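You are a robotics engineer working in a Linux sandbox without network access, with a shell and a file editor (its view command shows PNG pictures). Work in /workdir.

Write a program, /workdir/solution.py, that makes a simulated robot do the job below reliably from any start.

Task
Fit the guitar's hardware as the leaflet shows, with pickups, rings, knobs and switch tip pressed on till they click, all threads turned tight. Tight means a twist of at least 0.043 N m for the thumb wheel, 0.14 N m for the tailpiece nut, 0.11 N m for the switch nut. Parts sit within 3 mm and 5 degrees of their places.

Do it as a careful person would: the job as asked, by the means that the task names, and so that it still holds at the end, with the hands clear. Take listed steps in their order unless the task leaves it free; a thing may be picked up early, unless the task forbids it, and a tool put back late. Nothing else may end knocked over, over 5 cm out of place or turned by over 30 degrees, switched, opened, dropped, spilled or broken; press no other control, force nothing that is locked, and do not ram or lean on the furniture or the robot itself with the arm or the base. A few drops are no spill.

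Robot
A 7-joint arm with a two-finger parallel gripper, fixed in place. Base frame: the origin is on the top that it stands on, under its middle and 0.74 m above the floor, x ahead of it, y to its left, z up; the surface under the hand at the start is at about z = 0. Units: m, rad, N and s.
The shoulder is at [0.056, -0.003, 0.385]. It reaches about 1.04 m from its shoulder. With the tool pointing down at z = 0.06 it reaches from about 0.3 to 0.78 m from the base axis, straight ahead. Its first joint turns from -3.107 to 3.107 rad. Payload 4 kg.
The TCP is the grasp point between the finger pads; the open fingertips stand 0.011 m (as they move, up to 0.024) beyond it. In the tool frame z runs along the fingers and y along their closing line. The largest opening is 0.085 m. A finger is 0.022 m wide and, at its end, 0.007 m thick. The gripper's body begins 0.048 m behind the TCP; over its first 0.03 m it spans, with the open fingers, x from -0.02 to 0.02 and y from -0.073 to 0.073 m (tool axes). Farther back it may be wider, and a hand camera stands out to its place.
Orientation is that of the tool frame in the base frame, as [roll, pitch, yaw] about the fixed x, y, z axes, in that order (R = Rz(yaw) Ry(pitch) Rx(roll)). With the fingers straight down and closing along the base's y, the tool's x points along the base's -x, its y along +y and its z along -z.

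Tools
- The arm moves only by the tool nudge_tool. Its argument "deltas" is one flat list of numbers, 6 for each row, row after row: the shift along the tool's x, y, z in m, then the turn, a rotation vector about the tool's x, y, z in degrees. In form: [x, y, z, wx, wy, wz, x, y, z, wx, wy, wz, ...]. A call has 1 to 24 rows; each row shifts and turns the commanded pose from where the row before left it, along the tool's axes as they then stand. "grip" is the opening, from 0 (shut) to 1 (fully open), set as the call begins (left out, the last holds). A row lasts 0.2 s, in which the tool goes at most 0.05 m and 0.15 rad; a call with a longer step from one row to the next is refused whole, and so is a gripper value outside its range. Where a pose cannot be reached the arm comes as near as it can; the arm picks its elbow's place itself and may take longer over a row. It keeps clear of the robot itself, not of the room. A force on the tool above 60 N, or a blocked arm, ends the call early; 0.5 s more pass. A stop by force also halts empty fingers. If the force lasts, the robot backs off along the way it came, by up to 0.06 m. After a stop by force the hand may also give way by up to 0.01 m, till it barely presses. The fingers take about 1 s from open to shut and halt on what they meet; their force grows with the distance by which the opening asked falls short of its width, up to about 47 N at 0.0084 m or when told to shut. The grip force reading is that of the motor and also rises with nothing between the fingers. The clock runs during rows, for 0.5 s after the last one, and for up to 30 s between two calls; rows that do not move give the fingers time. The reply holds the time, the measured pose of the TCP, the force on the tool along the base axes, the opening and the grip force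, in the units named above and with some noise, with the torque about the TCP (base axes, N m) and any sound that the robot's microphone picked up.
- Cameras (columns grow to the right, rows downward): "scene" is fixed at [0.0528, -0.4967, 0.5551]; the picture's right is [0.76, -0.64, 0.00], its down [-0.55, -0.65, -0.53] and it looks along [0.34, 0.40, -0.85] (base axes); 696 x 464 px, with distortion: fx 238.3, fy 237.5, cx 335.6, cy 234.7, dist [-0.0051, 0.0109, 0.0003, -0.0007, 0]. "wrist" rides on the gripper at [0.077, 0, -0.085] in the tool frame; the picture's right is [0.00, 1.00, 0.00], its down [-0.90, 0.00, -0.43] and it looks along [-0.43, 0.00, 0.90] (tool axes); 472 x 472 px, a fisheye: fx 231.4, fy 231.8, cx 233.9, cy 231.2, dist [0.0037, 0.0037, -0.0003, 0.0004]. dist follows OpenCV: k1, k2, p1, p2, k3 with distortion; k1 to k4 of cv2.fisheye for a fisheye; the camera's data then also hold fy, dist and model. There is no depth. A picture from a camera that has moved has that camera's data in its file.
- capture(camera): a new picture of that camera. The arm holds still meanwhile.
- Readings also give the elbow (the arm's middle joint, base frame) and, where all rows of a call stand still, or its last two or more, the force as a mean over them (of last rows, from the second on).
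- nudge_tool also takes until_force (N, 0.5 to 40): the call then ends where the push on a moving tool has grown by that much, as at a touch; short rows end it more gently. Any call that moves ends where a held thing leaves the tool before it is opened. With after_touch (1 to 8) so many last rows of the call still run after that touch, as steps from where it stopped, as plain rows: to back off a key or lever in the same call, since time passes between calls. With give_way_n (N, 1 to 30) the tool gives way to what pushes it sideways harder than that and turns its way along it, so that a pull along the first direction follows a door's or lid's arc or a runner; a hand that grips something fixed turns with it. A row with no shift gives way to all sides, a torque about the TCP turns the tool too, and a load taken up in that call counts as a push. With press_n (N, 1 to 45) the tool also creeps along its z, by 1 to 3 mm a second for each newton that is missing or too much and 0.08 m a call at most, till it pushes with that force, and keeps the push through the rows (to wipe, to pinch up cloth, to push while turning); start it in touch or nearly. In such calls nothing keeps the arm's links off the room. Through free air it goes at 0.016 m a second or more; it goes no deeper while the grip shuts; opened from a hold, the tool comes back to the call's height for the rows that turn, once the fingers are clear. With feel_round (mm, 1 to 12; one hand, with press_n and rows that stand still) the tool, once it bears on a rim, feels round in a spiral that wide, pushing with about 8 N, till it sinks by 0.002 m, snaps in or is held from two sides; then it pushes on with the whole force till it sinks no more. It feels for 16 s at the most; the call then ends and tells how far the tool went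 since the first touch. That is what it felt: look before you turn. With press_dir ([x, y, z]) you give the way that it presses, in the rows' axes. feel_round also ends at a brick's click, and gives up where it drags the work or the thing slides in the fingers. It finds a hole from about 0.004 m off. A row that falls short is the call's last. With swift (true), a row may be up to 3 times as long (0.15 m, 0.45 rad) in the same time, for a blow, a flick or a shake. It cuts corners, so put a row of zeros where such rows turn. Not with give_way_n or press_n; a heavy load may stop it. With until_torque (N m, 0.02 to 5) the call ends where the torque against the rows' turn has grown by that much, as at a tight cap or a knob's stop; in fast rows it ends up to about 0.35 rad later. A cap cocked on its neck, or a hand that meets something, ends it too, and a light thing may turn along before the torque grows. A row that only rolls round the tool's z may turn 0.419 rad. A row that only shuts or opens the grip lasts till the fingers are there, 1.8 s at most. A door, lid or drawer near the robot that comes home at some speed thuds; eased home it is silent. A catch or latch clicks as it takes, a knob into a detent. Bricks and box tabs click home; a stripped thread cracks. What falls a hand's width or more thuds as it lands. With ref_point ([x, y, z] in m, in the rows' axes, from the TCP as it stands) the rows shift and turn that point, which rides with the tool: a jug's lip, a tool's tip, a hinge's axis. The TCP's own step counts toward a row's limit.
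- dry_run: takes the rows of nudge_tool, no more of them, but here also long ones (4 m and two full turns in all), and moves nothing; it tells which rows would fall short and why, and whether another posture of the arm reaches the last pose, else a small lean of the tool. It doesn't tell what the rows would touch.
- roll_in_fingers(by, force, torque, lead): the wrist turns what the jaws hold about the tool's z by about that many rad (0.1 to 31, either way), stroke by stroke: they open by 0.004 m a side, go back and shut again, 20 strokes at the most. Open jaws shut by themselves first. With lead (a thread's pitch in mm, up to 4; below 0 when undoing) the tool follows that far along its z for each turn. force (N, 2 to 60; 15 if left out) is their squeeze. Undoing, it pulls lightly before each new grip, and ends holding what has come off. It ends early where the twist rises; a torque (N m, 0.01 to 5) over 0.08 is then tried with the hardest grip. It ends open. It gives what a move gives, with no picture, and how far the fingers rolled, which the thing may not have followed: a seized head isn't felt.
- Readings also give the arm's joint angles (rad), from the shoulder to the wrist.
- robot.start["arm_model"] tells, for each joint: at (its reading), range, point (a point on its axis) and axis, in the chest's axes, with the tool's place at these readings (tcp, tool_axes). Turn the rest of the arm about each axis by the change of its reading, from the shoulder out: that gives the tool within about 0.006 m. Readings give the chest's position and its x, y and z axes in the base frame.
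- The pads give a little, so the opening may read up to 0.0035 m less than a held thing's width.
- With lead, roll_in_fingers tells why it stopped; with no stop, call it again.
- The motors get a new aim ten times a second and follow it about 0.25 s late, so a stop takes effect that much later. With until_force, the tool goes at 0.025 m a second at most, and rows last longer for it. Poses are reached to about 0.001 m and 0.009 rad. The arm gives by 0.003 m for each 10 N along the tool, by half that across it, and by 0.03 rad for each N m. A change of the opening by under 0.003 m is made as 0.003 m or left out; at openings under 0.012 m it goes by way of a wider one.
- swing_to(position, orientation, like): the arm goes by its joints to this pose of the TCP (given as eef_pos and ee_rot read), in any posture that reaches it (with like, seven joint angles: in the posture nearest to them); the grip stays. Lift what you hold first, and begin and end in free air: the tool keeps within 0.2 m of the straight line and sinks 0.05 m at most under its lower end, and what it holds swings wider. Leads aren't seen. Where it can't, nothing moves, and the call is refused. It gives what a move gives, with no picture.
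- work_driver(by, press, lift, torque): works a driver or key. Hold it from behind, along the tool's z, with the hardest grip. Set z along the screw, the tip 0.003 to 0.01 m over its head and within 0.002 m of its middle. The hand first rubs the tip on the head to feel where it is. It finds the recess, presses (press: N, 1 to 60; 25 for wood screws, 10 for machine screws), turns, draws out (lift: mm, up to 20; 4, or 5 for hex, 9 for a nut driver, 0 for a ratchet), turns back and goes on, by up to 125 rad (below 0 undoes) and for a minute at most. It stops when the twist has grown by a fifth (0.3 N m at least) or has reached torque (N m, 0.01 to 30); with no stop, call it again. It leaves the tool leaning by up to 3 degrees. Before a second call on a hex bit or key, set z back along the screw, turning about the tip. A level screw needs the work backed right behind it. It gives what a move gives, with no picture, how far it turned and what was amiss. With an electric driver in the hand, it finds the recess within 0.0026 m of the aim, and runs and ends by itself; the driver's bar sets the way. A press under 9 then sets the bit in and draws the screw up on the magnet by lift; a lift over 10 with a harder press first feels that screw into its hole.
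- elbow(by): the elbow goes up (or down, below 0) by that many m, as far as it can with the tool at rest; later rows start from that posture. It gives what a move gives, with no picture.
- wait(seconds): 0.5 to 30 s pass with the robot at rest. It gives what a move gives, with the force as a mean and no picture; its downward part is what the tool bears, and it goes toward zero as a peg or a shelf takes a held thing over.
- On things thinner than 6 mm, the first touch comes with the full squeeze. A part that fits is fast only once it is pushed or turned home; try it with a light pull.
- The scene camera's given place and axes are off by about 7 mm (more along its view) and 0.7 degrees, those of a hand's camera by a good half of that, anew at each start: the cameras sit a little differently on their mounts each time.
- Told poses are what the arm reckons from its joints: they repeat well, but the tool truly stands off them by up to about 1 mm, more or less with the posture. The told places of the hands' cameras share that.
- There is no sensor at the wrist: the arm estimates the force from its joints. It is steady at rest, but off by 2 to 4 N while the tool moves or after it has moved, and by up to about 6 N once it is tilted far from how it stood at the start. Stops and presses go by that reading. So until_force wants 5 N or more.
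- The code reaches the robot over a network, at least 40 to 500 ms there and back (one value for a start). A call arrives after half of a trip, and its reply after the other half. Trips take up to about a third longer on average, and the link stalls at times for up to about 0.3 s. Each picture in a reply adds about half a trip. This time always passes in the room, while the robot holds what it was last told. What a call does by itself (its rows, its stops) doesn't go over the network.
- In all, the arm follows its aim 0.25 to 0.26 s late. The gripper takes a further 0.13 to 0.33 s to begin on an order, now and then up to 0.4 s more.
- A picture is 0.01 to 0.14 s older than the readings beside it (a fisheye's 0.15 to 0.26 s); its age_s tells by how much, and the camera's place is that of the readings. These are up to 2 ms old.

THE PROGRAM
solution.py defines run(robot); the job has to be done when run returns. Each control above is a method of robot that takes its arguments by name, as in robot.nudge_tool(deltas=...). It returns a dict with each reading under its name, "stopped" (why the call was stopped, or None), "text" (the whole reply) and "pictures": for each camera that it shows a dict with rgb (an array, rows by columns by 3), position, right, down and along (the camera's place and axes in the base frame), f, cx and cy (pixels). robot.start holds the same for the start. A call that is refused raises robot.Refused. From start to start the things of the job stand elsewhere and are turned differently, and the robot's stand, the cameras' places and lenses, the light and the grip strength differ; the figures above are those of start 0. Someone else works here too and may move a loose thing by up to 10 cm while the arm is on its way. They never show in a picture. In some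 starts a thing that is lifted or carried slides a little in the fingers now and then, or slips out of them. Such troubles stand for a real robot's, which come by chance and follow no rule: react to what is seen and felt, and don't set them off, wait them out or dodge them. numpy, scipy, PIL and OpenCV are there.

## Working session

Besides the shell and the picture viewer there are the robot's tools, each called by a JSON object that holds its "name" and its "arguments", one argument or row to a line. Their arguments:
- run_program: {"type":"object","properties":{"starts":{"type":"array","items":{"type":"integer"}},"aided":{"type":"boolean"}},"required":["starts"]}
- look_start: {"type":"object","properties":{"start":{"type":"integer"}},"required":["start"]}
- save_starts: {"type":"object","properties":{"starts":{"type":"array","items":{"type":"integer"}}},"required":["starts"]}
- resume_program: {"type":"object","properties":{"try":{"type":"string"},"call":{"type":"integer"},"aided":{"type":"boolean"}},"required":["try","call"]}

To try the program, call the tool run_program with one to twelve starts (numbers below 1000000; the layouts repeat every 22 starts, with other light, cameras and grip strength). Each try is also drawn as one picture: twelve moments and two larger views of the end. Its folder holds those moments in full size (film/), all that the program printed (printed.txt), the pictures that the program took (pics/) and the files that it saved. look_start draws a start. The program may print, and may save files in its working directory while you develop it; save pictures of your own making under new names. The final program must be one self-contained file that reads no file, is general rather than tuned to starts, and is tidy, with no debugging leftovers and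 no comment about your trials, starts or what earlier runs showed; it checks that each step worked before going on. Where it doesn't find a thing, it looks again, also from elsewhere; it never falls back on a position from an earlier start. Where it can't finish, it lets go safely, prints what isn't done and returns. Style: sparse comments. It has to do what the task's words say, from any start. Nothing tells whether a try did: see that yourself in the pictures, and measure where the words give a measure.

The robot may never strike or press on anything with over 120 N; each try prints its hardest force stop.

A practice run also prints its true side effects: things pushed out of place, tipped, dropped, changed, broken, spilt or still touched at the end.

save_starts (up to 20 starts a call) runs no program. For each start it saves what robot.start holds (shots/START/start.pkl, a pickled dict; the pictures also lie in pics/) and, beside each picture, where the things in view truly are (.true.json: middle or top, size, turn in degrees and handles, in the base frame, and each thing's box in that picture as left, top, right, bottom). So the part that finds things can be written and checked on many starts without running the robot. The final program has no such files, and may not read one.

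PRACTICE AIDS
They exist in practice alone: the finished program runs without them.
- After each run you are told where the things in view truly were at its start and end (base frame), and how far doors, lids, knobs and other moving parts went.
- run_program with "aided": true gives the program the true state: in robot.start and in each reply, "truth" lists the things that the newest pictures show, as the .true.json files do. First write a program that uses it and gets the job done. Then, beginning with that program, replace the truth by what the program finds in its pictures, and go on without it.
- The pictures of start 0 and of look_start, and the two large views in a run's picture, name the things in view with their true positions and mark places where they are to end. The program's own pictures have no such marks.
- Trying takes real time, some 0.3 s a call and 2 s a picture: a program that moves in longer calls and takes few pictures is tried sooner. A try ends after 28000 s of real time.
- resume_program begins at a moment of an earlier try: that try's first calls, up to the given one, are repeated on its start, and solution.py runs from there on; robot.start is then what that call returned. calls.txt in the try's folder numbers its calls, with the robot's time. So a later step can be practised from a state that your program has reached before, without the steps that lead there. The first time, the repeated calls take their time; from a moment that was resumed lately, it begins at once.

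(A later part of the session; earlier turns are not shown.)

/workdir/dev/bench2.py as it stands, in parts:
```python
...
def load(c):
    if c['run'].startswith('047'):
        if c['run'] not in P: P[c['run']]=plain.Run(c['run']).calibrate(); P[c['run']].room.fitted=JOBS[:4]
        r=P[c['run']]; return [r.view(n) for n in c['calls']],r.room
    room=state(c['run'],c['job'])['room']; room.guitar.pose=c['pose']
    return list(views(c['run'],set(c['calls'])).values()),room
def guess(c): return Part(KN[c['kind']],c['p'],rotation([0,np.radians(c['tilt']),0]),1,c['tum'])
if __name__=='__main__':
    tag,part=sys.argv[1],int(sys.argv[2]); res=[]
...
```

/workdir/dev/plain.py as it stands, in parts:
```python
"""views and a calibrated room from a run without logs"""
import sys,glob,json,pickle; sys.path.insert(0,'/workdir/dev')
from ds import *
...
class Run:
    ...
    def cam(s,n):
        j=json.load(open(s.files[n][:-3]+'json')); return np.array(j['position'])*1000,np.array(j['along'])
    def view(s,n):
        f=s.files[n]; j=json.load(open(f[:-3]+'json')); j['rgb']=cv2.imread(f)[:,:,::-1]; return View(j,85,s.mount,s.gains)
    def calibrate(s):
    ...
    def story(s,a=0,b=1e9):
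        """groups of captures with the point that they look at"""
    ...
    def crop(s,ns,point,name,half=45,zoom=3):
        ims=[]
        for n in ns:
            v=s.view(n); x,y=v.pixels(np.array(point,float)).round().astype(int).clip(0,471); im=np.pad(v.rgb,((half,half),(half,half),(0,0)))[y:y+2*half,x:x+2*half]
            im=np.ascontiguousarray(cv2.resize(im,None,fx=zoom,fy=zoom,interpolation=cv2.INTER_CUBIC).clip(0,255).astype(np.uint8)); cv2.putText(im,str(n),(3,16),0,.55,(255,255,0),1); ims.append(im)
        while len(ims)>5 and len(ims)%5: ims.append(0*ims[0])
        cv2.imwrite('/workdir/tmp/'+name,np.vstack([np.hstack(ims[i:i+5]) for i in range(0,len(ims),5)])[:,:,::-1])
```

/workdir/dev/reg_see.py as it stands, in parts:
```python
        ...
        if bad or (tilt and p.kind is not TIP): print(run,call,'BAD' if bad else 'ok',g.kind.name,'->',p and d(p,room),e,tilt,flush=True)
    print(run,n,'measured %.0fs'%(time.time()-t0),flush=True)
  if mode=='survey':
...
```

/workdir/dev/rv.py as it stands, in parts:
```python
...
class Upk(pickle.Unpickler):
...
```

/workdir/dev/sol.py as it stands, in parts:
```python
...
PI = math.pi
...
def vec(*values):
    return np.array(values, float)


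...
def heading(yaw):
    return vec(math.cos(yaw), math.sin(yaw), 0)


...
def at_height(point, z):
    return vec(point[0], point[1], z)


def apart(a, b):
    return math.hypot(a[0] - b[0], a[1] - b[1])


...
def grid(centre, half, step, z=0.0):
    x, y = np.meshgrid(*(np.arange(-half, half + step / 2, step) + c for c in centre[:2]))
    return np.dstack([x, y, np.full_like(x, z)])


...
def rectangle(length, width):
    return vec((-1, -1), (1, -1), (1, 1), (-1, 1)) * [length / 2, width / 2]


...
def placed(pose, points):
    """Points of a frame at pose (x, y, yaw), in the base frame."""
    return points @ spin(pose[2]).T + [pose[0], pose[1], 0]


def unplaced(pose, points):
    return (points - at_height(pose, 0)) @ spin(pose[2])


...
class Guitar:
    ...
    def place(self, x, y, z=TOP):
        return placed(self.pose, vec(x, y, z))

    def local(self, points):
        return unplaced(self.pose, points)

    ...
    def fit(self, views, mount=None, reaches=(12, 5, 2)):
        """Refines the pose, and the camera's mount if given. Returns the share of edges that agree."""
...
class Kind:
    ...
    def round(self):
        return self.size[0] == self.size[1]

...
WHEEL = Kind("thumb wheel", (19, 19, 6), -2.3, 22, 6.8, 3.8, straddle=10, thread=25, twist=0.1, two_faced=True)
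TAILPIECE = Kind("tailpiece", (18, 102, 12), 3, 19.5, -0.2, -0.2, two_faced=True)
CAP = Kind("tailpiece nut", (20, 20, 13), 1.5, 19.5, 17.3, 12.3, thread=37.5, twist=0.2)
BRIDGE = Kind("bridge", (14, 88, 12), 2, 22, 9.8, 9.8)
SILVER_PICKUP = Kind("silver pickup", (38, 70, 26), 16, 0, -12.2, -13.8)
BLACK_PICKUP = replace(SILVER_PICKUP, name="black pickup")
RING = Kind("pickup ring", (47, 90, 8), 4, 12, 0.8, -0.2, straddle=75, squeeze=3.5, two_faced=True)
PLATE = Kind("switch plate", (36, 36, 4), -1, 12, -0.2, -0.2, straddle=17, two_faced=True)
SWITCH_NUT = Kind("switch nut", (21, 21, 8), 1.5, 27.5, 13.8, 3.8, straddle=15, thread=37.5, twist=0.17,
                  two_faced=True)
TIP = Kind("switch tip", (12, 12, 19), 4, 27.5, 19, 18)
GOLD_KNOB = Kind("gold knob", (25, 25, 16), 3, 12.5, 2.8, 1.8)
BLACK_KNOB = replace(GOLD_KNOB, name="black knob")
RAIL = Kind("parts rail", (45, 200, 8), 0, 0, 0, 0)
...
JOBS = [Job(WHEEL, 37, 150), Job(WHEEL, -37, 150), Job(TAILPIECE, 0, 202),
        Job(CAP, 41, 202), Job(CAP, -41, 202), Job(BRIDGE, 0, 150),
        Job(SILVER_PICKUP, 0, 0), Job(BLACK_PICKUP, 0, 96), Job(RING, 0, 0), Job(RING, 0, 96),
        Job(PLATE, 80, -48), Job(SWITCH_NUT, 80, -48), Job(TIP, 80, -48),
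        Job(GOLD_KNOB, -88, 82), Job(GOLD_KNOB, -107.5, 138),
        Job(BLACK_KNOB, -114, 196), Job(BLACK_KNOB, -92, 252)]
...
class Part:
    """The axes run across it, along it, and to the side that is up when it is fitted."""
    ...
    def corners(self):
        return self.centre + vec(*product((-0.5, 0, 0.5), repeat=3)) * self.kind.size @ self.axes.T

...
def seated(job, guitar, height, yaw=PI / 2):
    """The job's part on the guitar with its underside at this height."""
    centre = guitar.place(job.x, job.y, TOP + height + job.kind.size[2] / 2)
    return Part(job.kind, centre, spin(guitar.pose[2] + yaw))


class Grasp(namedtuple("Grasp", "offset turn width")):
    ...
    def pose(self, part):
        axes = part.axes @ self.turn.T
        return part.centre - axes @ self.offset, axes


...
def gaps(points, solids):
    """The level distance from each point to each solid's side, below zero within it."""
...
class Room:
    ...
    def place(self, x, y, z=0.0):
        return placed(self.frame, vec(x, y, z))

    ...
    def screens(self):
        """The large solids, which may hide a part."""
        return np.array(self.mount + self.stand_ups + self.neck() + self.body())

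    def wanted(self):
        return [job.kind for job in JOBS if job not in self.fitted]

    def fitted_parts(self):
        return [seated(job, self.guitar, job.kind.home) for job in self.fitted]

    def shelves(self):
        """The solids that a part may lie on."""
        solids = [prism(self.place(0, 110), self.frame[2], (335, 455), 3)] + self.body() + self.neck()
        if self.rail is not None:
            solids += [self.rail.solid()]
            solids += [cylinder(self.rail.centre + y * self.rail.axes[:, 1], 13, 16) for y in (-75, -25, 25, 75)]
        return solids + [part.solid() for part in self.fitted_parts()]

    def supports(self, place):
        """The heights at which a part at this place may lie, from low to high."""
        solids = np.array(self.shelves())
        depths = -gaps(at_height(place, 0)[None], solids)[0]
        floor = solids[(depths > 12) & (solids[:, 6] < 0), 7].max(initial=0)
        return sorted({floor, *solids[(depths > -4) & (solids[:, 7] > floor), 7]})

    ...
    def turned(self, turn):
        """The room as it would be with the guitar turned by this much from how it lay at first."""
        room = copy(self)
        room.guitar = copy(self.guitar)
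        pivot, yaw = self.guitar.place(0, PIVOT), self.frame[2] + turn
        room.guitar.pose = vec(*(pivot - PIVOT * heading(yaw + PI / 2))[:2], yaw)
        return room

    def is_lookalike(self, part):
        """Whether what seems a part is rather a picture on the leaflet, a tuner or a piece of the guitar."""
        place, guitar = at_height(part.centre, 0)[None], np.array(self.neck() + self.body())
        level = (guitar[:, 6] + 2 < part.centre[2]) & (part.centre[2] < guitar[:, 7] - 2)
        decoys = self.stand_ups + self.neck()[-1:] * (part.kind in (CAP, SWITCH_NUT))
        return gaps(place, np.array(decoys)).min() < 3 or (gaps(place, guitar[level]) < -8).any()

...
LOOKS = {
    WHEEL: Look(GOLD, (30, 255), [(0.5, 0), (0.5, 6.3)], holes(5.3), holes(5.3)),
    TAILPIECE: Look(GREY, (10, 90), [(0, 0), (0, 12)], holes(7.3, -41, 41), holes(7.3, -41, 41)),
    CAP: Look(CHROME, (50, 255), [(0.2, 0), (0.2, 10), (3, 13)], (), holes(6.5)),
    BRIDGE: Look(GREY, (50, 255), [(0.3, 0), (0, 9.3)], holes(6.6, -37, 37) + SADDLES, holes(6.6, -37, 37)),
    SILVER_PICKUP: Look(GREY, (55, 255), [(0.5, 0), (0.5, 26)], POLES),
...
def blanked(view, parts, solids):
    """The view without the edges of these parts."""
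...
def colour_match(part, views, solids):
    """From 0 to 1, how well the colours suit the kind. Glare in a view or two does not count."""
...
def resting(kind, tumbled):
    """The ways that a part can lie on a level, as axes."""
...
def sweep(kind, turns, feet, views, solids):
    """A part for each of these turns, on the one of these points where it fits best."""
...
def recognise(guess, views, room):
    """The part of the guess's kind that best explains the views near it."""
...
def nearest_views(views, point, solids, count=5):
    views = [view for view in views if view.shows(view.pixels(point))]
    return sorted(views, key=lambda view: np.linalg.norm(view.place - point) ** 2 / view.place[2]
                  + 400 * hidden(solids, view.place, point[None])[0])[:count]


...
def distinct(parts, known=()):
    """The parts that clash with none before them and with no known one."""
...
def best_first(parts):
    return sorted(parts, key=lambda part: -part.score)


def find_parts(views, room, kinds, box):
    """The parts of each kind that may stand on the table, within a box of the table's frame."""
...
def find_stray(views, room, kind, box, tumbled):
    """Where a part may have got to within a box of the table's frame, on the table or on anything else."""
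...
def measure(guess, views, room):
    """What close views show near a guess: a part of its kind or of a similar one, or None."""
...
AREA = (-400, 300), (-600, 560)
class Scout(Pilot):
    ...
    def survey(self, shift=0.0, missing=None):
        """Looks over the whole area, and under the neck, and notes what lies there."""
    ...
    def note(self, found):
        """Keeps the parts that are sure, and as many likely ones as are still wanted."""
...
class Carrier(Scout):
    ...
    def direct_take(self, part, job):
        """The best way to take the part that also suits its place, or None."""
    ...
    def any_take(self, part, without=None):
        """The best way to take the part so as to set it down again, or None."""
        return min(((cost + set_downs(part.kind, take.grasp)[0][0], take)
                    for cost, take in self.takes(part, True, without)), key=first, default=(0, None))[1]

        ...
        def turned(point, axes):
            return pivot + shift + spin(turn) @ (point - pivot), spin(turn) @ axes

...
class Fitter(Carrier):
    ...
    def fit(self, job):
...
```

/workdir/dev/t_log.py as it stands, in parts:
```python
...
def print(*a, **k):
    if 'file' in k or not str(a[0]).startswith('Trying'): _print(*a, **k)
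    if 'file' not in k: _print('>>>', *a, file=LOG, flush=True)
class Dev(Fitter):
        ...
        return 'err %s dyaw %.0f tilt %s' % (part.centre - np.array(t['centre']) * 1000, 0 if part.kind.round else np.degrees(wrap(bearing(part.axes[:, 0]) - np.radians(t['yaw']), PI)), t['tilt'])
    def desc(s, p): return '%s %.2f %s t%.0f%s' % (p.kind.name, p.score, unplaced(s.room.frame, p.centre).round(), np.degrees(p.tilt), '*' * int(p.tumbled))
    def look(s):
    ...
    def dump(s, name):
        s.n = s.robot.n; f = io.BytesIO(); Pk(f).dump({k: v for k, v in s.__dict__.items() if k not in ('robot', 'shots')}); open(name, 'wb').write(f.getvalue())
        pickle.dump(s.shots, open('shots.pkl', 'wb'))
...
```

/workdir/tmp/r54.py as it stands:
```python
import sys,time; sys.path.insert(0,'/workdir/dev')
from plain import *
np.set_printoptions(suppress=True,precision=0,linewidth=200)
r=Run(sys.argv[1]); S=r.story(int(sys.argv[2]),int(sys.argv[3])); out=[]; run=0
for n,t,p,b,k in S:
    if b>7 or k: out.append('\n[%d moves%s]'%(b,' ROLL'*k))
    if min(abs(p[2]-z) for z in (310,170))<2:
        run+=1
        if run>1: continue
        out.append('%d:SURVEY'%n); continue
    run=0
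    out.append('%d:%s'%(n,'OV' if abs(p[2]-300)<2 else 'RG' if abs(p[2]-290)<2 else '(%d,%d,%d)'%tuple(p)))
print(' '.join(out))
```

View /workdir/tmp/a.png

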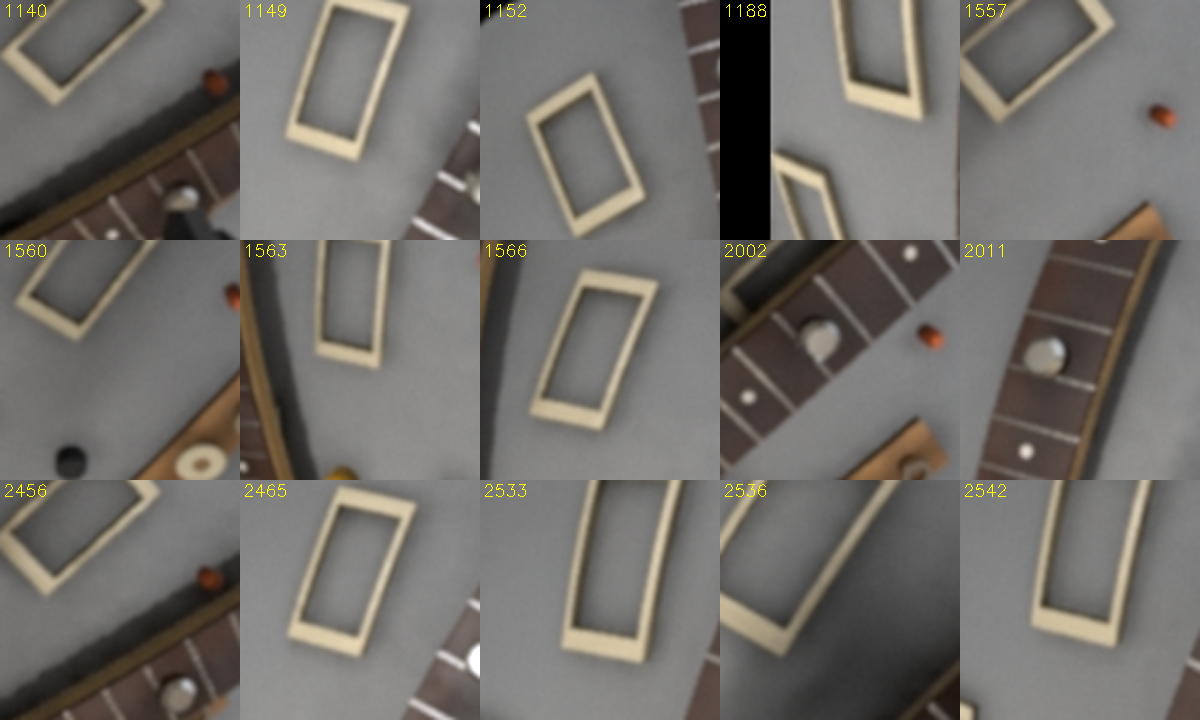

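```bash
cd /workdir; cat > tmp/r57.py <<'EOF'
import sys,time; sys.path.insert(0,'/workdir/dev')
from plain import *
np.set_printoptions(suppress=True,precision=1,linewidth=200)
def setup(run,done,ov):
    r=Run(run).calibrate(); f=r.f; room=r.room; S=[r.view(n) for n in r.survey]
    kinds=dict.fromkeys(BLACK_PICKUP if k is SILVER_PICKUP else k for k in room.wanted())
    f.note(find_parts(S,room,kinds,AREA)); room.fitted=JOBS[:done]
    room.guitar.cavities=[] if done>7 else room.guitar.cavities
    want={j.kind for j in JOBS[done+1:]}; room.loose=[p for p in room.loose if p.kind in want]
    room.guitar.fit([r.view(ov)],reaches=(25,12,5,2))
    return r
def d(room,p): return '%s %.2f %s t%.0f'%(p.kind.name,p.score,unplaced(room.frame,p.centre),np.degrees(p.tilt))
if __name__=='__main__':
    r=setup('048_start103',4,673); room=r.room; f=r.f
    pickle.dump((r.mount,r.gains),open('/tmp/x.pkl','wb'))
    V=[r.view(n) for n in (646,649,652,655)]
    box=[(m-140,m+140) for m in unplaced(room.frame,vec(300,-330,60))[:2]]
    F=find_stray(V,room,CAP,box,True)
    for p in F: print(d(room,p))
    g=best_first(F)[0]; V=[r.view(n) for n in (691,694,697,700)]
    p=measure(replace(g,tumbled=True),V,room); print('measured',p and d(room,p), p and p.bottom, p and room.is_lookalike(p))
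    room.loose.append(p)
    print(f.any_take(p) is not None, f.direct_take(p,JOBS[4]) is not None, room.supports(p.centre))
    r.crop([646,649,652,655,691,694,697,700],p.centre,'a.png',half=40,zoom=3)
EOF
python tmp/r57.py
```

```text
tailpiece nut 0.39 [   2.7 -315.    62. ] t0
tailpiece nut 0.26 [  43.6 -314.4   10. ] t90
tailpiece nut 0.23 [-139.4 -337.9   10. ] t90
tailpiece nut 0.19 [  97.9 -180.9    7.8] t25
tailpiece nut 0.16 [-104.6 -264.8    7.2] t70
tailpiece nut 0.33 [  27.4 -306.3   10. ] t90
tailpiece nut 0.15 [  97.8 -206.6    6.3] t21
tailpiece nut 0.12 [  20.4 -319.4   57.3] t84
measured tailpiece nut 0.32 [   3.6 -315.5   60.7] t9 52.75268956308654 False
False False [np.float64(0.0), np.float64(55.5)]
```

View /workdir/tmp/a.png

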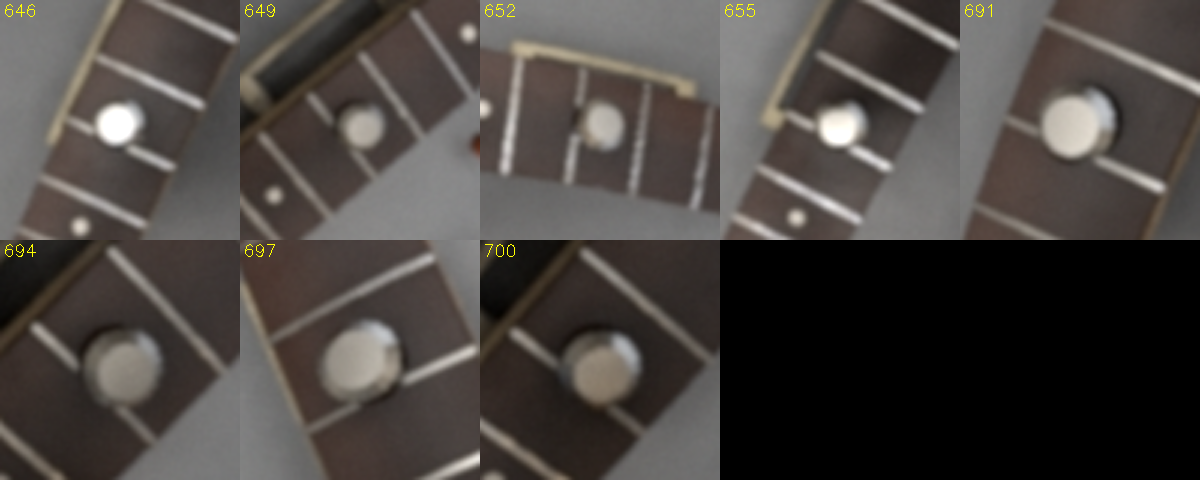

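```bash
cd /workdir; cat > tmp/r58.py <<'EOF'
import sys; sys.path.insert(0,'/workdir/tmp')
from r57 import *
r=setup('048_start91',11,1317); room=r.room; f=r.f
V=[r.view(n) for n in (1320,1323,1326,1329)]
box=[(m-140,m+140) for m in (80,-48)]
F=find_stray(V,room,SWITCH_NUT,box,True)
for p in F: print(d(room,p))
g=best_first(F)[0]
for ns in ((1332,1336,1340,1344),(1356,1359,1363,1368)):
    V=[r.view(n) for n in ns]
    p=measure(replace(g,tumbled=True),V,room); print('measured',p and d(room,p), p and p.bottom, room.guitar.local(p.centre), p.axes[:,2]*10)
    room.loose.append(p); print(f.any_take(p) is not None); room.loose.remove(p); g=p
pickle.dump((room.guitar.pose,p.centre,p.axes),open('/workdir/tmp/nut91.pkl','wb'))
for rg,a,b in (((2065,2069,2072),2075,2142),((2347,2351,2355),2358,2442)):
    room.guitar.pose=room.turned(.15 if a==2075 else .07).guitar.pose
    for _ in range(2): s=room.guitar.fit([r.view(n) for n in rg],reaches=(25,12,5,2))
    print(s,room.guitar.pose*[1,1,57.3])
    V=[r.view(n) for n in r.ns if a<=n<=b]; t=time.time()
    for p in find_stray(V,room,SWITCH_NUT,AREA,True): print('  ',d(room,p),room.is_lookalike(p))
    print(time.time()-t,'local')
    for p in find_stray(V,room,SWITCH_NUT,((-80,-20),(-540,-480)),True)[:3]: print('  ',d(room,p),room.is_lookalike(p))
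EOF
cat > tmp/r59.py <<'EOF'
import sys; sys.path.insert(0,'/workdir/tmp')
from r57 import *
r=setup('048_start105',1,396); room=r.room; f=r.f
room.guitar.pose=room.guitar.pose+[12,44,.045]; print(room.guitar.fit([r.view(n) for n in (420,423,426)]))
V=[r.view(n) for n in (429,432,436,440)]
seat=seated(JOBS[1],room.guitar,WHEEL.rest); print('seat',d(room,seat))
box=[(m-140,m+140) for m in (-37,150)]
F=find_stray(V,room,WHEEL,box,True)
for p in F: print(d(room,p))
g=best_first(F)[0]
p=measure(replace(g,tumbled=True),[r.view(n) for n in (443,446,449,452)],room); print(d(room,p))
EOF
export OMP_NUM_THREADS=1 OPENBLAS_NUM_THREADS=1; python tmp/r59.py > tmp/b.txt 2>&1 & python tmp/r58.py; wait; cat tmp/b.txt
```

```text
switch nut 0.34 [ 31.8 -75.9  52.8] t39
switch nut 0.34 [-21.3 -58.2  48.2] t92
switch nut 0.31 [ 15.7 -46.1  47.3] t97
switch nut 0.26 [-19.9 -83.8  49.7] t95
switch nut 0.42 [207.2  18.7   7.7] t111
switch nut 0.29 [ 15.6 -47.1  49.7] t93
switch nut 0.29 [169.   96.1   7. ] t81
switch nut 0.35 [  9.6 -71.   47.9] t90
measured switch nut 0.34 [205.9  18.3   8.5] t117 -2.6771542915061275 [207.6  22.3   8.5] [-8.9  0.4 -4.5]
False
measured switch nut 0.40 [206.   17.5   9.6] t112 -1.674962951046977 [207.8  21.5   9.6] [-9.3  0.5 -3.7]
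False
0.9584905660377359 [317.5 -81.1   9.3]
   switch nut 0.47 [154.5 -47.3  25.8] t73 False
   switch nut 0.38 [-171.9  191.6   48.9] t111 False
   switch nut 0.36 [-183.3  265.    47.7] t104 False
   switch nut 0.35 [-187.7  264.7   22.6] t92 False
   switch nut 0.36 [-177.2  201.    26.1] t108 False
   switch nut 0.31 [-173.7  193.3   40.1] t111 False
   switch nut 0.30 [ -54.  -510.8   10.5] t90 False
   switch nut 0.28 [-170.   178.2   53.7] t90 False
38.11958408355713 local
   switch nut 0.30 [ -54.  -510.8   10.5] t90 False
0.9428571428571428 [258.8 -79.7 -10.8]
   switch nut 0.25 [166.9  71.6  14.8] t84 False
   switch nut 0.24 [166.4 141.2  13.5] t80 False
   switch nut 0.23 [166.6 241.   13.5] t90 False
   switch nut 0.28 [166.3 312.4  10.7] t75 False
   switch nut 0.26 [168.6 -88.5  11.1] t82 False
   switch nut 0.52 [ 250.7 -445.     7.2] t85 True
   switch nut 0.26 [168.1 -96.6  13.5] t90 False
   switch nut 0.22 [167.4  -7.1  13.5] t90 False
40.26456642150879 local
   switch nut 0.27 [ -53.4 -510.2   10.5] t90 False
   switch nut 0.13 [ -58.  -508.5   85.1] t91 False
   switch nut 0.14 [ -53.  -514.7   10.5] t90 False
0.9387308533916849
seat thumb wheel 1.00 [-31.9 191.9  53. ] t0
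thumb wheel 0.61 [-32.1 191.8  55.9] t23
thumb wheel 0.05 [-20.1  40.3  38.9] t90
thumb wheel 0.00 [-11.6  66.2  38.9] t90
thumb wheel 0.06 [-16.2  32.9  29.8] t106
thumb wheel 0.00 [21.  70.6 32.4] t0
thumb wheel 0.06 [-19.2 152.8  47.5] t70
thumb wheel 0.00 [-11.6  66.5  38.9] t90
thumb wheel 0.05 [-20.   40.3  38.9] t90
thumb wheel 0.56 [-32.8 192.1  53.8] t14
```

```bash
cd /workdir; python - <<'EOF'
import sys; sys.path.insert(0,'/workdir/dev')
from plain import *
r=Run('048_start105').calibrate(); room=r.room
r.crop([339,396],room.place(-37,150,53),'b.png',half=32,zoom=4); b=cv2.imread('/workdir/tmp/b.png')
r.crop([371],room.place(-37,150,53),'c.png',half=32,zoom=4); c=cv2.imread('/workdir/tmp/c.png')
r.crop([417,443,446,449,452,495,498,501,504,984],room.place(-32,192,53),'a.png',half=32,zoom=4); a=cv2.imread('/workdir/tmp/a.png')
top=np.zeros((256,1280,3),np.uint8); top[:,:512]=b; top[:,512:768]=c
cv2.imwrite('/workdir/tmp/a.png',np.vstack([top,a]))
EOF
python tmp/r54.py 048_start105 100 470
```

```text
103:SURVEY 124:OV 127:(149,-201,177) 130:(227,-143,176) 134:(206,-69,266) 
[15 moves] 150:OV 154:(107,-198,280) 157:(244,-181,280) 162:(160,-53,338) 167:(290,-201,260) 171:(117,-213,184) 179:(216,-213,184) 186:(165,-97,274) 
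[23 moves] 210:OV 
[86 moves ROLL] 297:OV 300:OV 303:(148,-201,177) 306:(226,-142,176) 310:(205,-69,266) 316:(84,-159,265) 
[22 moves] 339:OV 342:(319,109,316) 345:(256,249,316) 349:(191,158,316) 353:(344,142,316) 357:(301,126,219) 361:(284,223,220) 364:(208,160,219) 371:(322,100,203) 
[24 moves] 396:OV 
[20 moves] 417:OV 420:RG 423:RG 426:RG 429:(316,108,315) 432:(250,248,316) 436:(203,119,315) 440:(339,142,315) 443:(309,172,221) 446:(254,266,221) 449:(230,171,221) 452:(325,197,221) 
[16 moves] 469:OV
```

View /workdir/tmp/a.png

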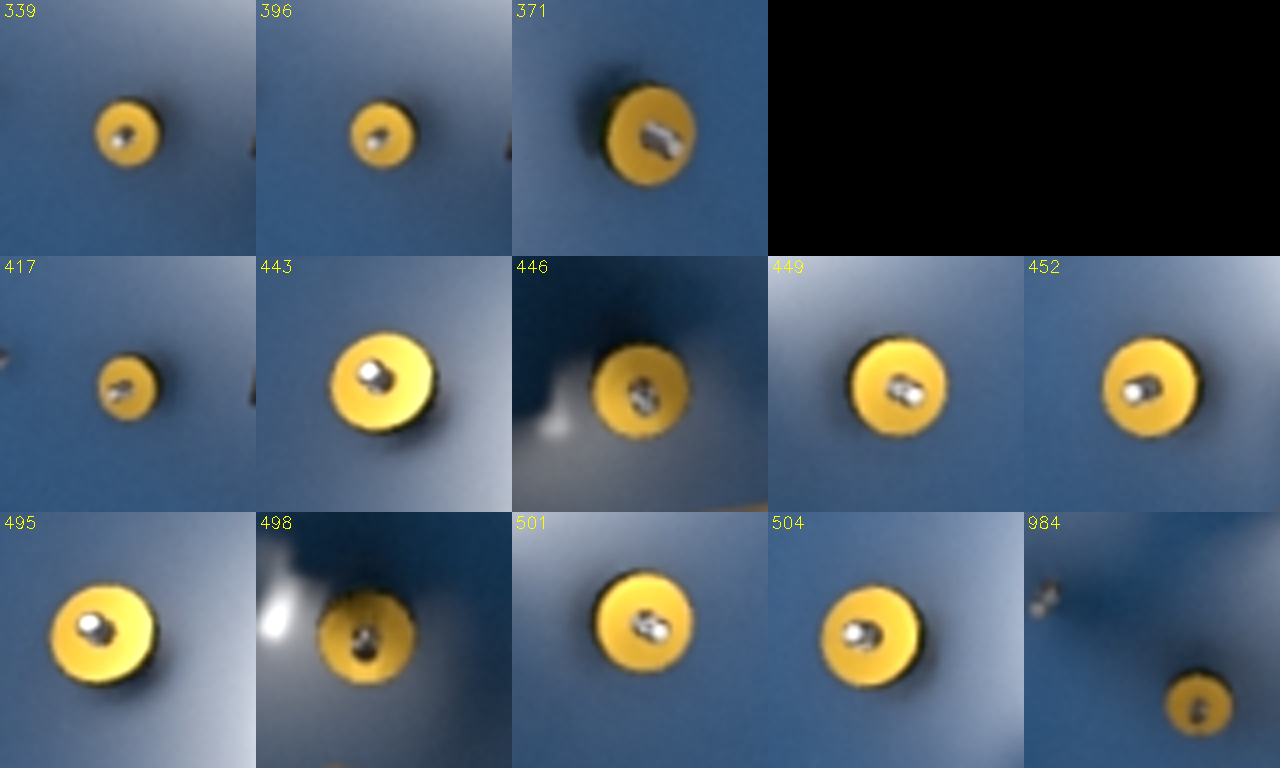

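```bash
cd /workdir; cat > tmp/r60.py <<'EOF'
import sys,time; sys.path.insert(0,'/workdir/dev')
from plain import *
import plain
plain.find_parts=lambda *a:[Part(RAIL,vec(0,0,0),np.eye(3))]; plain.find_stand_ups=lambda *a:[]
for run in sys.argv[1:]:
    try: r=Run(run).calibrate()
    except Exception as e: print(run,'ERR',repr(e)[:80]); continue
    g=r.room.guitar; p0=g.pose.copy(); out=[]; S=r.story(); last=0
    for n,t,p,b,k in S:
        if abs(p[2]-300)<3 or abs(p[2]-290)<3:
            if n<r.survey[-1]: continue
            v=r.view(n); old=g.pose.copy(); best=(0,old)
            for cav in ([0.,96.],[]):
                for dy in (0,.1,-.1,.2,-.2):
                    g.cavities=cav; g.pose=old.copy(); g.pose=r.room.turned(old[2]-p0[2]+dy).guitar.pose
                    s=g.fit([v],reaches=(25,12,5,2))
                    if s>best[0]: best=(s,g.pose.copy())
                    if s>.75: break
                if best[0]>.75: break
            g.pose=best[1] if best[0]>.5 else old
            yaw=np.degrees(g.pose[2]-p0[2])
            if k or b>45: out.append('%.2f>%.2f'%(last,yaw))
            last=yaw
    print(run,'y0 %.2f'%np.degrees(p0[2]),' '.join(out),flush=True)
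EOF
export OMP_NUM_THREADS=1 OPENBLAS_NUM_THREADS=1
(timeout 560 python tmp/r60.py $(cd runs; ls -d 047_*) > tmp/a.txt 2>&1 & timeout 560 python tmp/r60.py $(cd runs; ls -d 048_*) > tmp/b.txt 2>&1; wait); cat tmp/a.txt tmp/b.txt; grep -n -i "regist\|>>>" runs/044_start52/log.txt | head -20
```

```text
047_start100 y0 0.06 -0.03>-0.04 -0.00>-0.02 -0.04>-0.03 -0.04>-0.05 -0.83>-0.85
047_start102 y0 0.17 0.09>0.08 0.01>0.01 0.04>0.05 -0.44>-0.45 -0.43>-0.44
047_start104 y0 0.11 0.00>0.01 -0.00>-0.01 0.02>0.04 -0.29>-0.25 -0.23>-0.22
047_start108 y0 44.71 0.05>0.04 0.05>0.04 0.08>0.07 0.10>0.09 0.20>0.21
047_start88 y0 0.45 0.01>0.01 -0.02>0.03 -0.67>-0.70 -0.67>-0.69 -0.03>-0.02
047_start90 y0 0.10 0.06>0.05 0.06>0.07 0.03>0.03 0.05>0.05 -0.58>-0.57
047_start92 y0 -0.25 -0.03>-0.02 -0.08>-0.08 -0.19>-0.18 -0.20>-0.19 -0.19>-0.17
047_start94 y0 -0.14 0.02>0.02 0.03>0.01 0.04>0.05 0.04>0.06 -0.64>-0.66
047_start96 y0 0.05 0.03>0.03 0.03>0.02 0.02>0.00 0.00>0.03 0.06>0.05
047_start98 y0 -0.01 0.03>0.04 0.04>0.02 -0.03>0.01
048_start101 y0 -0.08 0.02>0.02 -0.04>-0.02 -0.01>-0.03 -0.06>-0.05 -0.87>-0.87
048_start103 y0 -0.22 0.01>-0.02 -0.01>-0.01 -0.04>-0.04
048_start105 y0 -0.23 0.05>0.08
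048_start109 y0 -0.31 -0.01>-0.04 -0.02>-0.03 -0.06>-0.05 -0.00>-0.03 -0.12>-0.11
048_start89 y0 0.02 0.05>0.04 0.07>0.05 0.05>0.05 0.06>0.05 0.05>0.05
048_start91 y0 -0.33 -0.05>-0.05 -0.05>-0.15 -0.15>-0.16 -0.16>-0.16
048_start93 y0 0.05 0.02>0.04 0.02>0.00 0.01>0.02 -0.03>-0.02 -0.02>-0.04
048_start95 y0 -0.18 0.03>0.03 -0.03>-0.01 -0.06>-0.09 -0.08>-0.07 -1.20>-1.21
048_start97 y0 -0.10 0.02>0.04 -0.00>0.01 -0.00>-0.01 -0.04>-0.02 -1.05>-1.04
048_start99 y0 -0.01 0.02>0.03 0.01>0.01 -0.00>0.01 -1.21>-1.18 -0.83>-0.83
15:>>> Trying again: the thumb wheel left the fingers
29:>>> Trying again: the tailpiece left the fingers
43:>>> Trying again: the tailpiece nut left the fingers
50:>>> Trying again: the tailpiece nut could not be turned
51:[755 1601s] register [-60.7  71.8 -28. ]
55:[793 1690s] register [-7.5 55.4 -3. ]
57:[814 1729s] register [-1.2 54.8 -0.9]
80:>>> Trying again: the silver pickup left the fingers
95:>>> Trying again: the black pickup left the fingers
142:[1786 3688s] register [22.5 56.2  6.7]
146:>>> Trying again: the gold knob left the fingers
153:[1895 3917s] register [-1.4 55.  -1. ]
163:>>> Trying again: the black knob left the fingers
191:[2285 4599s] register [-18.5  55.7  -7.5]
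201:>>> Trying again: the black knob left the fingers
205:[2431 4875s] register [-1.9 53.1 -0. ]
208:>>> Not done: [] cpu 413 MB 335
```

```bash
cd /workdir; sed -n 1,60p runs/044_start52/log.txt | cut -c1-150 | grep -v noted | tail -28; cat > tmp/r61.py <<'EOF'
import sys,time; sys.path.insert(0,'/workdir/dev')
from plain import *
import plain
plain.find_parts=lambda *a:[Part(RAIL,vec(0,0,0),np.eye(3))]; plain.find_stand_ups=lambda *a:[]
r=Run(sys.argv[1]).calibrate(); g=r.room.guitar; p0=g.pose.copy()
for n,t,p,b,k in r.story(100,int(sys.argv[2])):
    if abs(p[2]-300)<3 or abs(p[2]-290)<3:
        s=g.fit([r.view(n)],reaches=(12,5,2)); print(n,'%.2f'%s,(g.pose-p0)[:2].round(1),'%.2f'%np.degrees(g.pose[2]-p0[2]),end=' | ')
EOF
python tmp/r61.py 044_start52 740; grep -n "run_down" runs/044_start52/trace.txt | awk -F: '$1>690 && $1<760' | cut -c1-210 | tail -8
```

```text
[497 1041s]    found ['tailpiece 0.44 [ 56. 169.  49.] t0*'] truth [([57, 168, 49], 0)]
[513 1108s] inspect tailpiece 0.44 [ 56. 169.  49.] t0* -> tailpiece 1.00 [ 57. 169.  49.] t0* err [-0.8  0.3  0.2] dyaw -0 tilt 0
[513 1108s] pick [-198.3    5.7] w 18 29 
[528 1141s] put down tailpiece 1.00 [-330. -170.    6.] t0* [75.7  5.7]
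[551 1186s] inspect tailpiece 1.00 [-330. -170.    6.] t0* -> tailpiece 1.00 [-330. -170.    6.] t0* err [-0.6  1.4  0. ] dyaw -0 tilt 0
[551 1186s] pick [75.7 10.3] w 18 29 
[569 1220s] put on [-180.    10.3]
[580 1236s] touch -0.1 home -0.2 [-180.1   10.3] 
[581 1238s] JOB 3 tailpiece nut
[601 1266s] inspect tailpiece nut 0.41 [-208. -268.    6.] t0 -> tailpiece nut 1.00 [-207. -269.    6.] t0 err [ 0.   0.7 -0.5] dyaw 0 tilt 0
[601 1266s] pick [90.   5.7] w 20 31 
[611 1285s] DROP u 0.03 at [-207. -271.   60.]
>>> Trying again: the tailpiece nut left the fingers
[631 1311s]    found ['tailpiece nut 0.50 [-207. -267.    6.] t0*'] truth [([-206, -269, 7], 0), ([-300, -289, 7], 0)]
[646 1335s] inspect tailpiece nut 0.39 [-301. -287.    6.] t0 -> tailpiece nut 1.00 [-301. -288.    6.] t0 err [-0.1  1.1 -0.5] dyaw 0 tilt 0
[646 1335s] pick [90.   5.7] w 20 31 
[665 1367s] put on [-179.6    5.9]
[676 1381s] touch 17.4 home 12.3 [-180.2    5.8] 
>>> Trying again: the tailpiece nut could not be turned
[755 1601s] register [-60.7  71.8 -28. ]
[770 1627s]    found ['tailpiece nut 0.25 [155. 325.   3.] t0*'] truth [([-206, -269, 7], 0), ([70, 230, 62], 0)]
[770 1627s] turn by 22.9
[793 1690s] register [-7.5 55.4 -3. ]
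[793 1690s] turn by 3.0
[814 1729s] register [-1.2 54.8 -0.9]
[820 1738s] touch 11.8 home 12.3 [-165.7    5.6] 
[841 1785s] touch 11.5 home 12.3 [-166.     5.8] 
[849 1805s] roll True
132 0.94 [-0.1  0.3] 0.01 | 172 0.93 [-0.2  0.1] 0.05 | 259 0.93 [-0.1  0.2] 0.03 | 294 0.92 [-0.   0.2] 0.02 | 352 0.94 [-0.1  0.3] 0.04 | 445 0.94 [-0.2  0.1] 0.05 | 482 0.93 [-0.3  0.3] 0.04 | 574 0.94 [-0.2  0.2] 0.02 | 586 0.92 [-0.3  0.1] 0.03 | 618 0.93 [-0.1  0.1] 0.04 | 670 0.93 [-0.3  0.6] 0.04 | 724 0.00 [15.1  2. ] 1.67 | 728 0.00 [15.3 16.7] -0.51 | 732 0.00 [13.6 24.9] -1.14 | 735 0.19 [-22.8  49.4] -14.45 | 712:711 1512 fasten>screw>run_down nudge 16 {'grip': 0.3411764705882353} [345.5  27.5  82.6] [-114.9   10.5] F [ 0.8  2.8 -0.1] w 28.4 0N 
713:712 1516 fasten>screw>run_down nudge 16 {'grip': 0.12941176470588237} [345.9  20.3  82.2] [-235.5   10.5] F [3.4 4.5 0.2] w 19.6 46N 
714:713 1521 fasten>screw>run_down nudge 16 {'grip': 0.3411764705882353} [345.3  27.1  83. ] [-115.    10.4] F [ 0.7  3.6 -0.1] w 29.7 0N 
715:714 1525 fasten>screw>run_down nudge 16 {'grip': 0.12941176470588237} [346.1  20.1  82.5] [-235.4   10.5] F [2.9 4.1 1.1] w 19.6 46N 
716:715 1529 fasten>screw>run_down nudge 16 {'grip': 0.3411764705882353} [344.7  27.1  82.8] [-114.9   10.1] F [0.3 1.8 1.3] w 29.7 0N 
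717:716 1534 fasten>screw>run_down nudge 16 {'grip': 0.12941176470588237} [345.9  20.6  82.3] [-235.5   10.7] F [ 1.9  4.2 -1.3] w 19.1 46N 
718:717 1538 fasten>screw>run_down nudge 16 {'grip': 0.3411764705882353} [345.3  26.9  82.7] [-114.7   10.2] F [-0.2  2.2 -0.4] w 29.7 0N 
719:718 1541 fasten>screw>run_down nudge 16 {'grip': 0.12941176470588237} [345.8  72.4  95. ] [-152.4    9.7] F [1.  0.5 0. ] w 10.3 0N ['stops so far: 1, the hardest at 201 N', 'stopped in row 8: the force on 
```

```bash
cd /workdir; ls dev; cat dev/rv.py | cut -c1-220; ls runs/04[346]*/search*.pkl | wc -l; grep -l find_stray dev/*.py tmp/r*.py; cat dev/ed.py
```

```text
ba.py
base.py
bench.py
bench.sh
bench2.py
bench3.py
build.py
cam.py
ds.py
ed.py
exp.py
fails.py
fuzz.py
h1.npy
layouts.py
mem.sh
plain.py
posts.py
pr.sh
reg_plan.py
reg_see.py
resume.py
rv.py
sol.py
t_collect.py
t_drop.py
t_flip.py
t_lab.py
t_log.py
t_opt.py
t_x.py
"""views of a logged run: views(run) -> {call: View}, state(run, n)"""
import sys,pickle,glob,json,io; sys.path.insert(0,'/workdir/dev')
from ds import *
import sol
CONST=list(LOOKS)+JOBS+[Part,Room,Guitar,Chain,Grasp]
class Upk(pickle.Unpickler):
    def persistent_load(s,i): return CONST[int(i)]
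def folder(run): return glob.glob('/workdir/runs/%s*'%run)[0]
def state(run,n=99): return Upk(open('%s/state%02d.pkl'%(folder(run),n),'rb')).load()
def views(run,calls=None):
    st=state(run); d=folder(run); shots=pickle.load(open(d+'/shots.pkl','rb'))
    files=sorted((f for f in glob.glob(d+'/pics/*_wrist.png') if not f.endswith('/000_wrist.png')),key=lambda f:int(f.split('/')[-1].split('_')[0]))
    files=files[len(files)-len(shots):]; out={}
    for f,(n,told,focal,centre,bend,opening,truth) in zip(files,shots):
        if calls is not None and n not in calls: continue
        j=json.load(open(f[:-3]+'json')); j['rgb']=cv2.imread(f)[:,:,::-1]
        assert np.abs(np.array(j['position'])*1000-told[0]).max()<.01,(f,n)
        out[n]=View(j,opening,st['mount'],st['gains']); out[n].truth=truth
    return out
def fitter(run,n=99):
    f=Fitter.__new__(Fitter); f.__dict__.update(state(run,n)); return f
431
dev/sol.py
tmp/r16.py
tmp/r57.py
tmp/r58.py
tmp/r59.py
def sub(f,a,b,n=1):
    f='/workdir/'+f; s=open(f).read(); assert s.count(a)>=1,(f,a); open(f,'w').write(s.replace(a,b,n))
def between(f,a,b,new):
    f='/workdir/'+f; s=open(f).read(); i=s.index(a); j=s.index(b,i) if b else len(s); open(f,'w').write(s[:i]+new+s[j:])
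```

```bash
cd /workdir; cat > dev/stray_cases.py <<'EOF'
"""collects searches of logged runs in which the truth shows the lost part -> tmp/stray.pkl"""
import sys; sys.path.insert(0,'/workdir/dev')
from rv import *
NAMES={'guitar bridge':BRIDGE,'guitar tailpiece':TAILPIECE,'switch plate':PLATE,'guitar pickup':SILVER_PICKUP,'pickup ring':RING,'thumb wheel':WHEEL,'tailpiece nut':CAP,'volume knob':GOLD_KNOB,'tone knob':BLACK_KNOB,'switch nut':SWITCH_NUT,'switch tip':TIP}
out=[]
for d in sorted(glob.glob('/workdir/runs/04[346]_*')):
    shots=pickle.load(open(d+'/shots.pkl','rb')); seen=[]
    for f in sorted(glob.glob(d+'/search*.pkl')):
        st=Upk(open(f,'rb')).load(); lost=st['astray']; room=st['room']; n=int(f[-8:-4])
        S=[s for s in shots if s[0]>n][:4]
        T={}
        for s in S:
            for t in s[-1]:
                k=NAMES.get(t['name'])
                if k and k.size==lost.kind.size and (k is lost.kind or k is SILVER_PICKUP): T[tuple(np.round(t['centre'],3))]=t
        known=[p for p in room.loose if p.score>.4]+room.fitted_parts()
        T=[t for t in T.values() if np.abs(unplaced(room.frame,np.array(t['centre'])*1000)-unplaced(room.frame,lost.centre))[:2].max()<140 and not any(p.kind.size==lost.kind.size and apart(p.centre,np.array(t['centre'])*1000)<8 for p in known)]
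        if T and lost.tumbled:
            key=(lost.kind.name,tuple(np.round(T[0]['centre'],2)))
            if key in seen: continue
            seen.append(key); out.append(dict(run=d.split('/')[-1],file=f,calls=[s[0] for s in S],true=[(np.array(t['centre'])*1000,t['tilt']) for t in T],kind=lost.kind.name))
pickle.dump(out,open('/workdir/tmp/stray.pkl','wb'))
from collections import Counter
print(len(out),Counter((c['kind'],c['true'][0][1]>20) for c in out))
EOF
python dev/stray_cases.py
```

```text
135 Counter({('pickup ring', False): 24, ('tailpiece nut', False): 15, ('bridge', True): 11, ('bridge', False): 10, ('gold knob', False): 9, ('black knob', False): 8, ('thumb wheel', False): 7, ('tailpiece', True): 7, ('switch nut', False): 7, ('silver pickup', False): 6, ('tailpiece', False): 6, ('black pickup', False): 6, ('gold knob', True): 4, ('thumb wheel', True): 3, ('switch plate', False): 3, ('silver pickup', True): 3, ('black knob', True): 2, ('pickup ring', True): 1, ('switch nut', True): 1, ('switch plate', True): 1, ('switch tip', True): 1})
```

```bash
cd /workdir; cat > dev/stray_bench.py <<'EOF'
import sys,time; sys.path.insert(0,'/workdir/dev'); sys.path.insert(0,'/workdir/tmp')
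from rv import *
import plain, r57
def aside(part,views,solids):
    ring=vec(*(at_height(part.centre,part.bottom)+0.7*max(part.kind.size)*heading(a) for a in np.arange(32)*PI/16))
    return sweep(part.kind,[part.axes],ring,views,solids)[0].score
def gap(part,room):
    S=np.array(room.shelves()); g=gaps(part.corners(),S).min(0)<1
    return part.bottom-max([0]+[z for z in S[g,7] if z<part.bottom+3])
def stray(views,room,kind,box,W):
    solids,found=room.screens(),[]
    known=[p for p in room.loose if p.score>.4]+room.fitted_parts()
    views=[blanked(v,known,solids) for v in views]
    for x,y in product(*(np.arange(low+20,high,40) for low,high in box)):
        middle=room.place(x,y)
        levels={z for c in rectangle(30,30) for z in room.supports(room.place(*(c+(x,y))))}
        for z in {8*(z//8):z for z in sorted(levels,reverse=True)}.values():
            near=nearest_views(views,at_height(middle,z+8),solids,4)
            feet=placed(room.frame,grid((x,y),20,2.,z).reshape(-1,3))
            for part in distinct(sweep(kind,resting(kind,True),feet,near,solids[:0])[:8])[:2]:
                found.append((part,colour_match(part,near,solids),aside(part,near,solids[:0])))
    s1=[(p.centre,p.score,c,a) for p,c,a in found]
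    G=[]
    for w in W: G+=[g for g in distinct(best_first([replace(p,score=(p.score-w*a)*c) for p,c,a in found])[:40])[:8] if not any(np.allclose(g.centre,h.centre) for h in G)]
    s2=[]
    for g in G:
        V=nearest_views(views,g.centre,solids); p=recognise(replace(g,tumbled=True),V,room)
        own=sweep(p.kind,[p.axes],at_height(p.centre,p.bottom)[None],V,solids)[0].score
        s2.append((g.centre,p.centre,p.score,own,aside(p,V,solids),gap(p,room),p.bottom,np.degrees(p.tilt),room.is_lookalike(p)))
    return s1,s2
def cases():
    C=pickle.load(open('/workdir/tmp/stray.pkl','rb')); rng=np.random.default_rng(1); out=[]
    for c in C:
        if rng.random()<(1 if c['kind'] in('tailpiece nut','switch nut','black knob','switch tip') else .6 if c['true'][0][1]>20 and 'bridge' not in c['kind'] else .2): out.append(c)
    out+=[dict(run='048_start91',kind='switch nut',done=11,rg=[1317],turn=0,a=1320,b=1329,box=[(-60,220),(-188,92)],true=[((33,-78,53),40)]),
          dict(run='048_start91',kind='switch nut',done=11,rg=[2065,2069,2072],turn=.16,a=2075,b=2142,box=AREA,true=[((-54,-511,10.5),90)]),
          dict(run='048_start91',kind='switch nut',done=11,rg=[2347,2351,2355],turn=-.18,a=2358,b=2442,box=AREA,true=[((-54,-511,10.5),90)]),
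          dict(run='048_start91',kind='switch nut',done=11,rg=[1889,1892,1896],turn=-.18,a=1899,b=1980,box=AREA,true=[((-54,-511,10.5),90)]),
          dict(run='048_start103',kind='tailpiece nut',done=4,rg=[673],turn=0,a=704,b=768,box=AREA,true=[((3,-315,61),0)]),
          dict(run='048_start103',kind='tailpiece nut',done=4,rg=[673],turn=0,a=646,b=655,box=[(-140,140),(-440,-160)],true=[((3,-315,61),0)])]
    return out
def load(c):
    if 'file' in c:
        st=Upk(open(c['file'],'rb')).load(); room=st['room']; lost=st['astray']
        return list(views(c['run'],set(c['calls'])).values()),room,lost.kind,[(m-140,m+140) for m in unplaced(room.frame,lost.centre)[:2]],[t[0] for t in c['true']]
    r=r57.setup(c['run'],c['done'],124 if 0 else next(n for n in plain.Run(c['run']).ns if n>660 and abs(plain.Run(c['run']).cam(n)[0][2]-300)<2)); room=r.room
    room.guitar.pose=room.turned(c['turn']).guitar.pose
    for _ in range(2): room.guitar.fit([r.view(n) for n in c['rg']],reaches=(25,12,5,2))
    return [r.view(n) for n in r.ns if c['a']<=n<=c['b']],room,{k.name:k for k in LOOKS}[c['kind']],c['box'],[room.place(*t[0]) for t in c['true']]
if __name__=='__main__':
    part=int(sys.argv[1]); res=[]; C=list(enumerate(cases()))[::-1]
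    for i,c in C[part::2]:
        V,room,kind,box,T=load(c); res.append((i,c,T,*stray(V,room,kind,box,(0,.6))))
        pickle.dump(res,open(f'/workdir/tmp/stray_{part}.pkl','wb'))
    print(len(C))
EOF
export OMP_NUM_THREADS=1 OPENBLAS_NUM_THREADS=1; (python dev/stray_bench.py 0 > tmp/a.txt 2>&1 & python dev/stray_bench.py 1 > tmp/b.txt 2>&1; wait); cat tmp/a.txt tmp/b.txt
```

```text
Still running in the background as job /tmp/bash_jobs.1000/7bc08b3e18fe (pid 14189).
```

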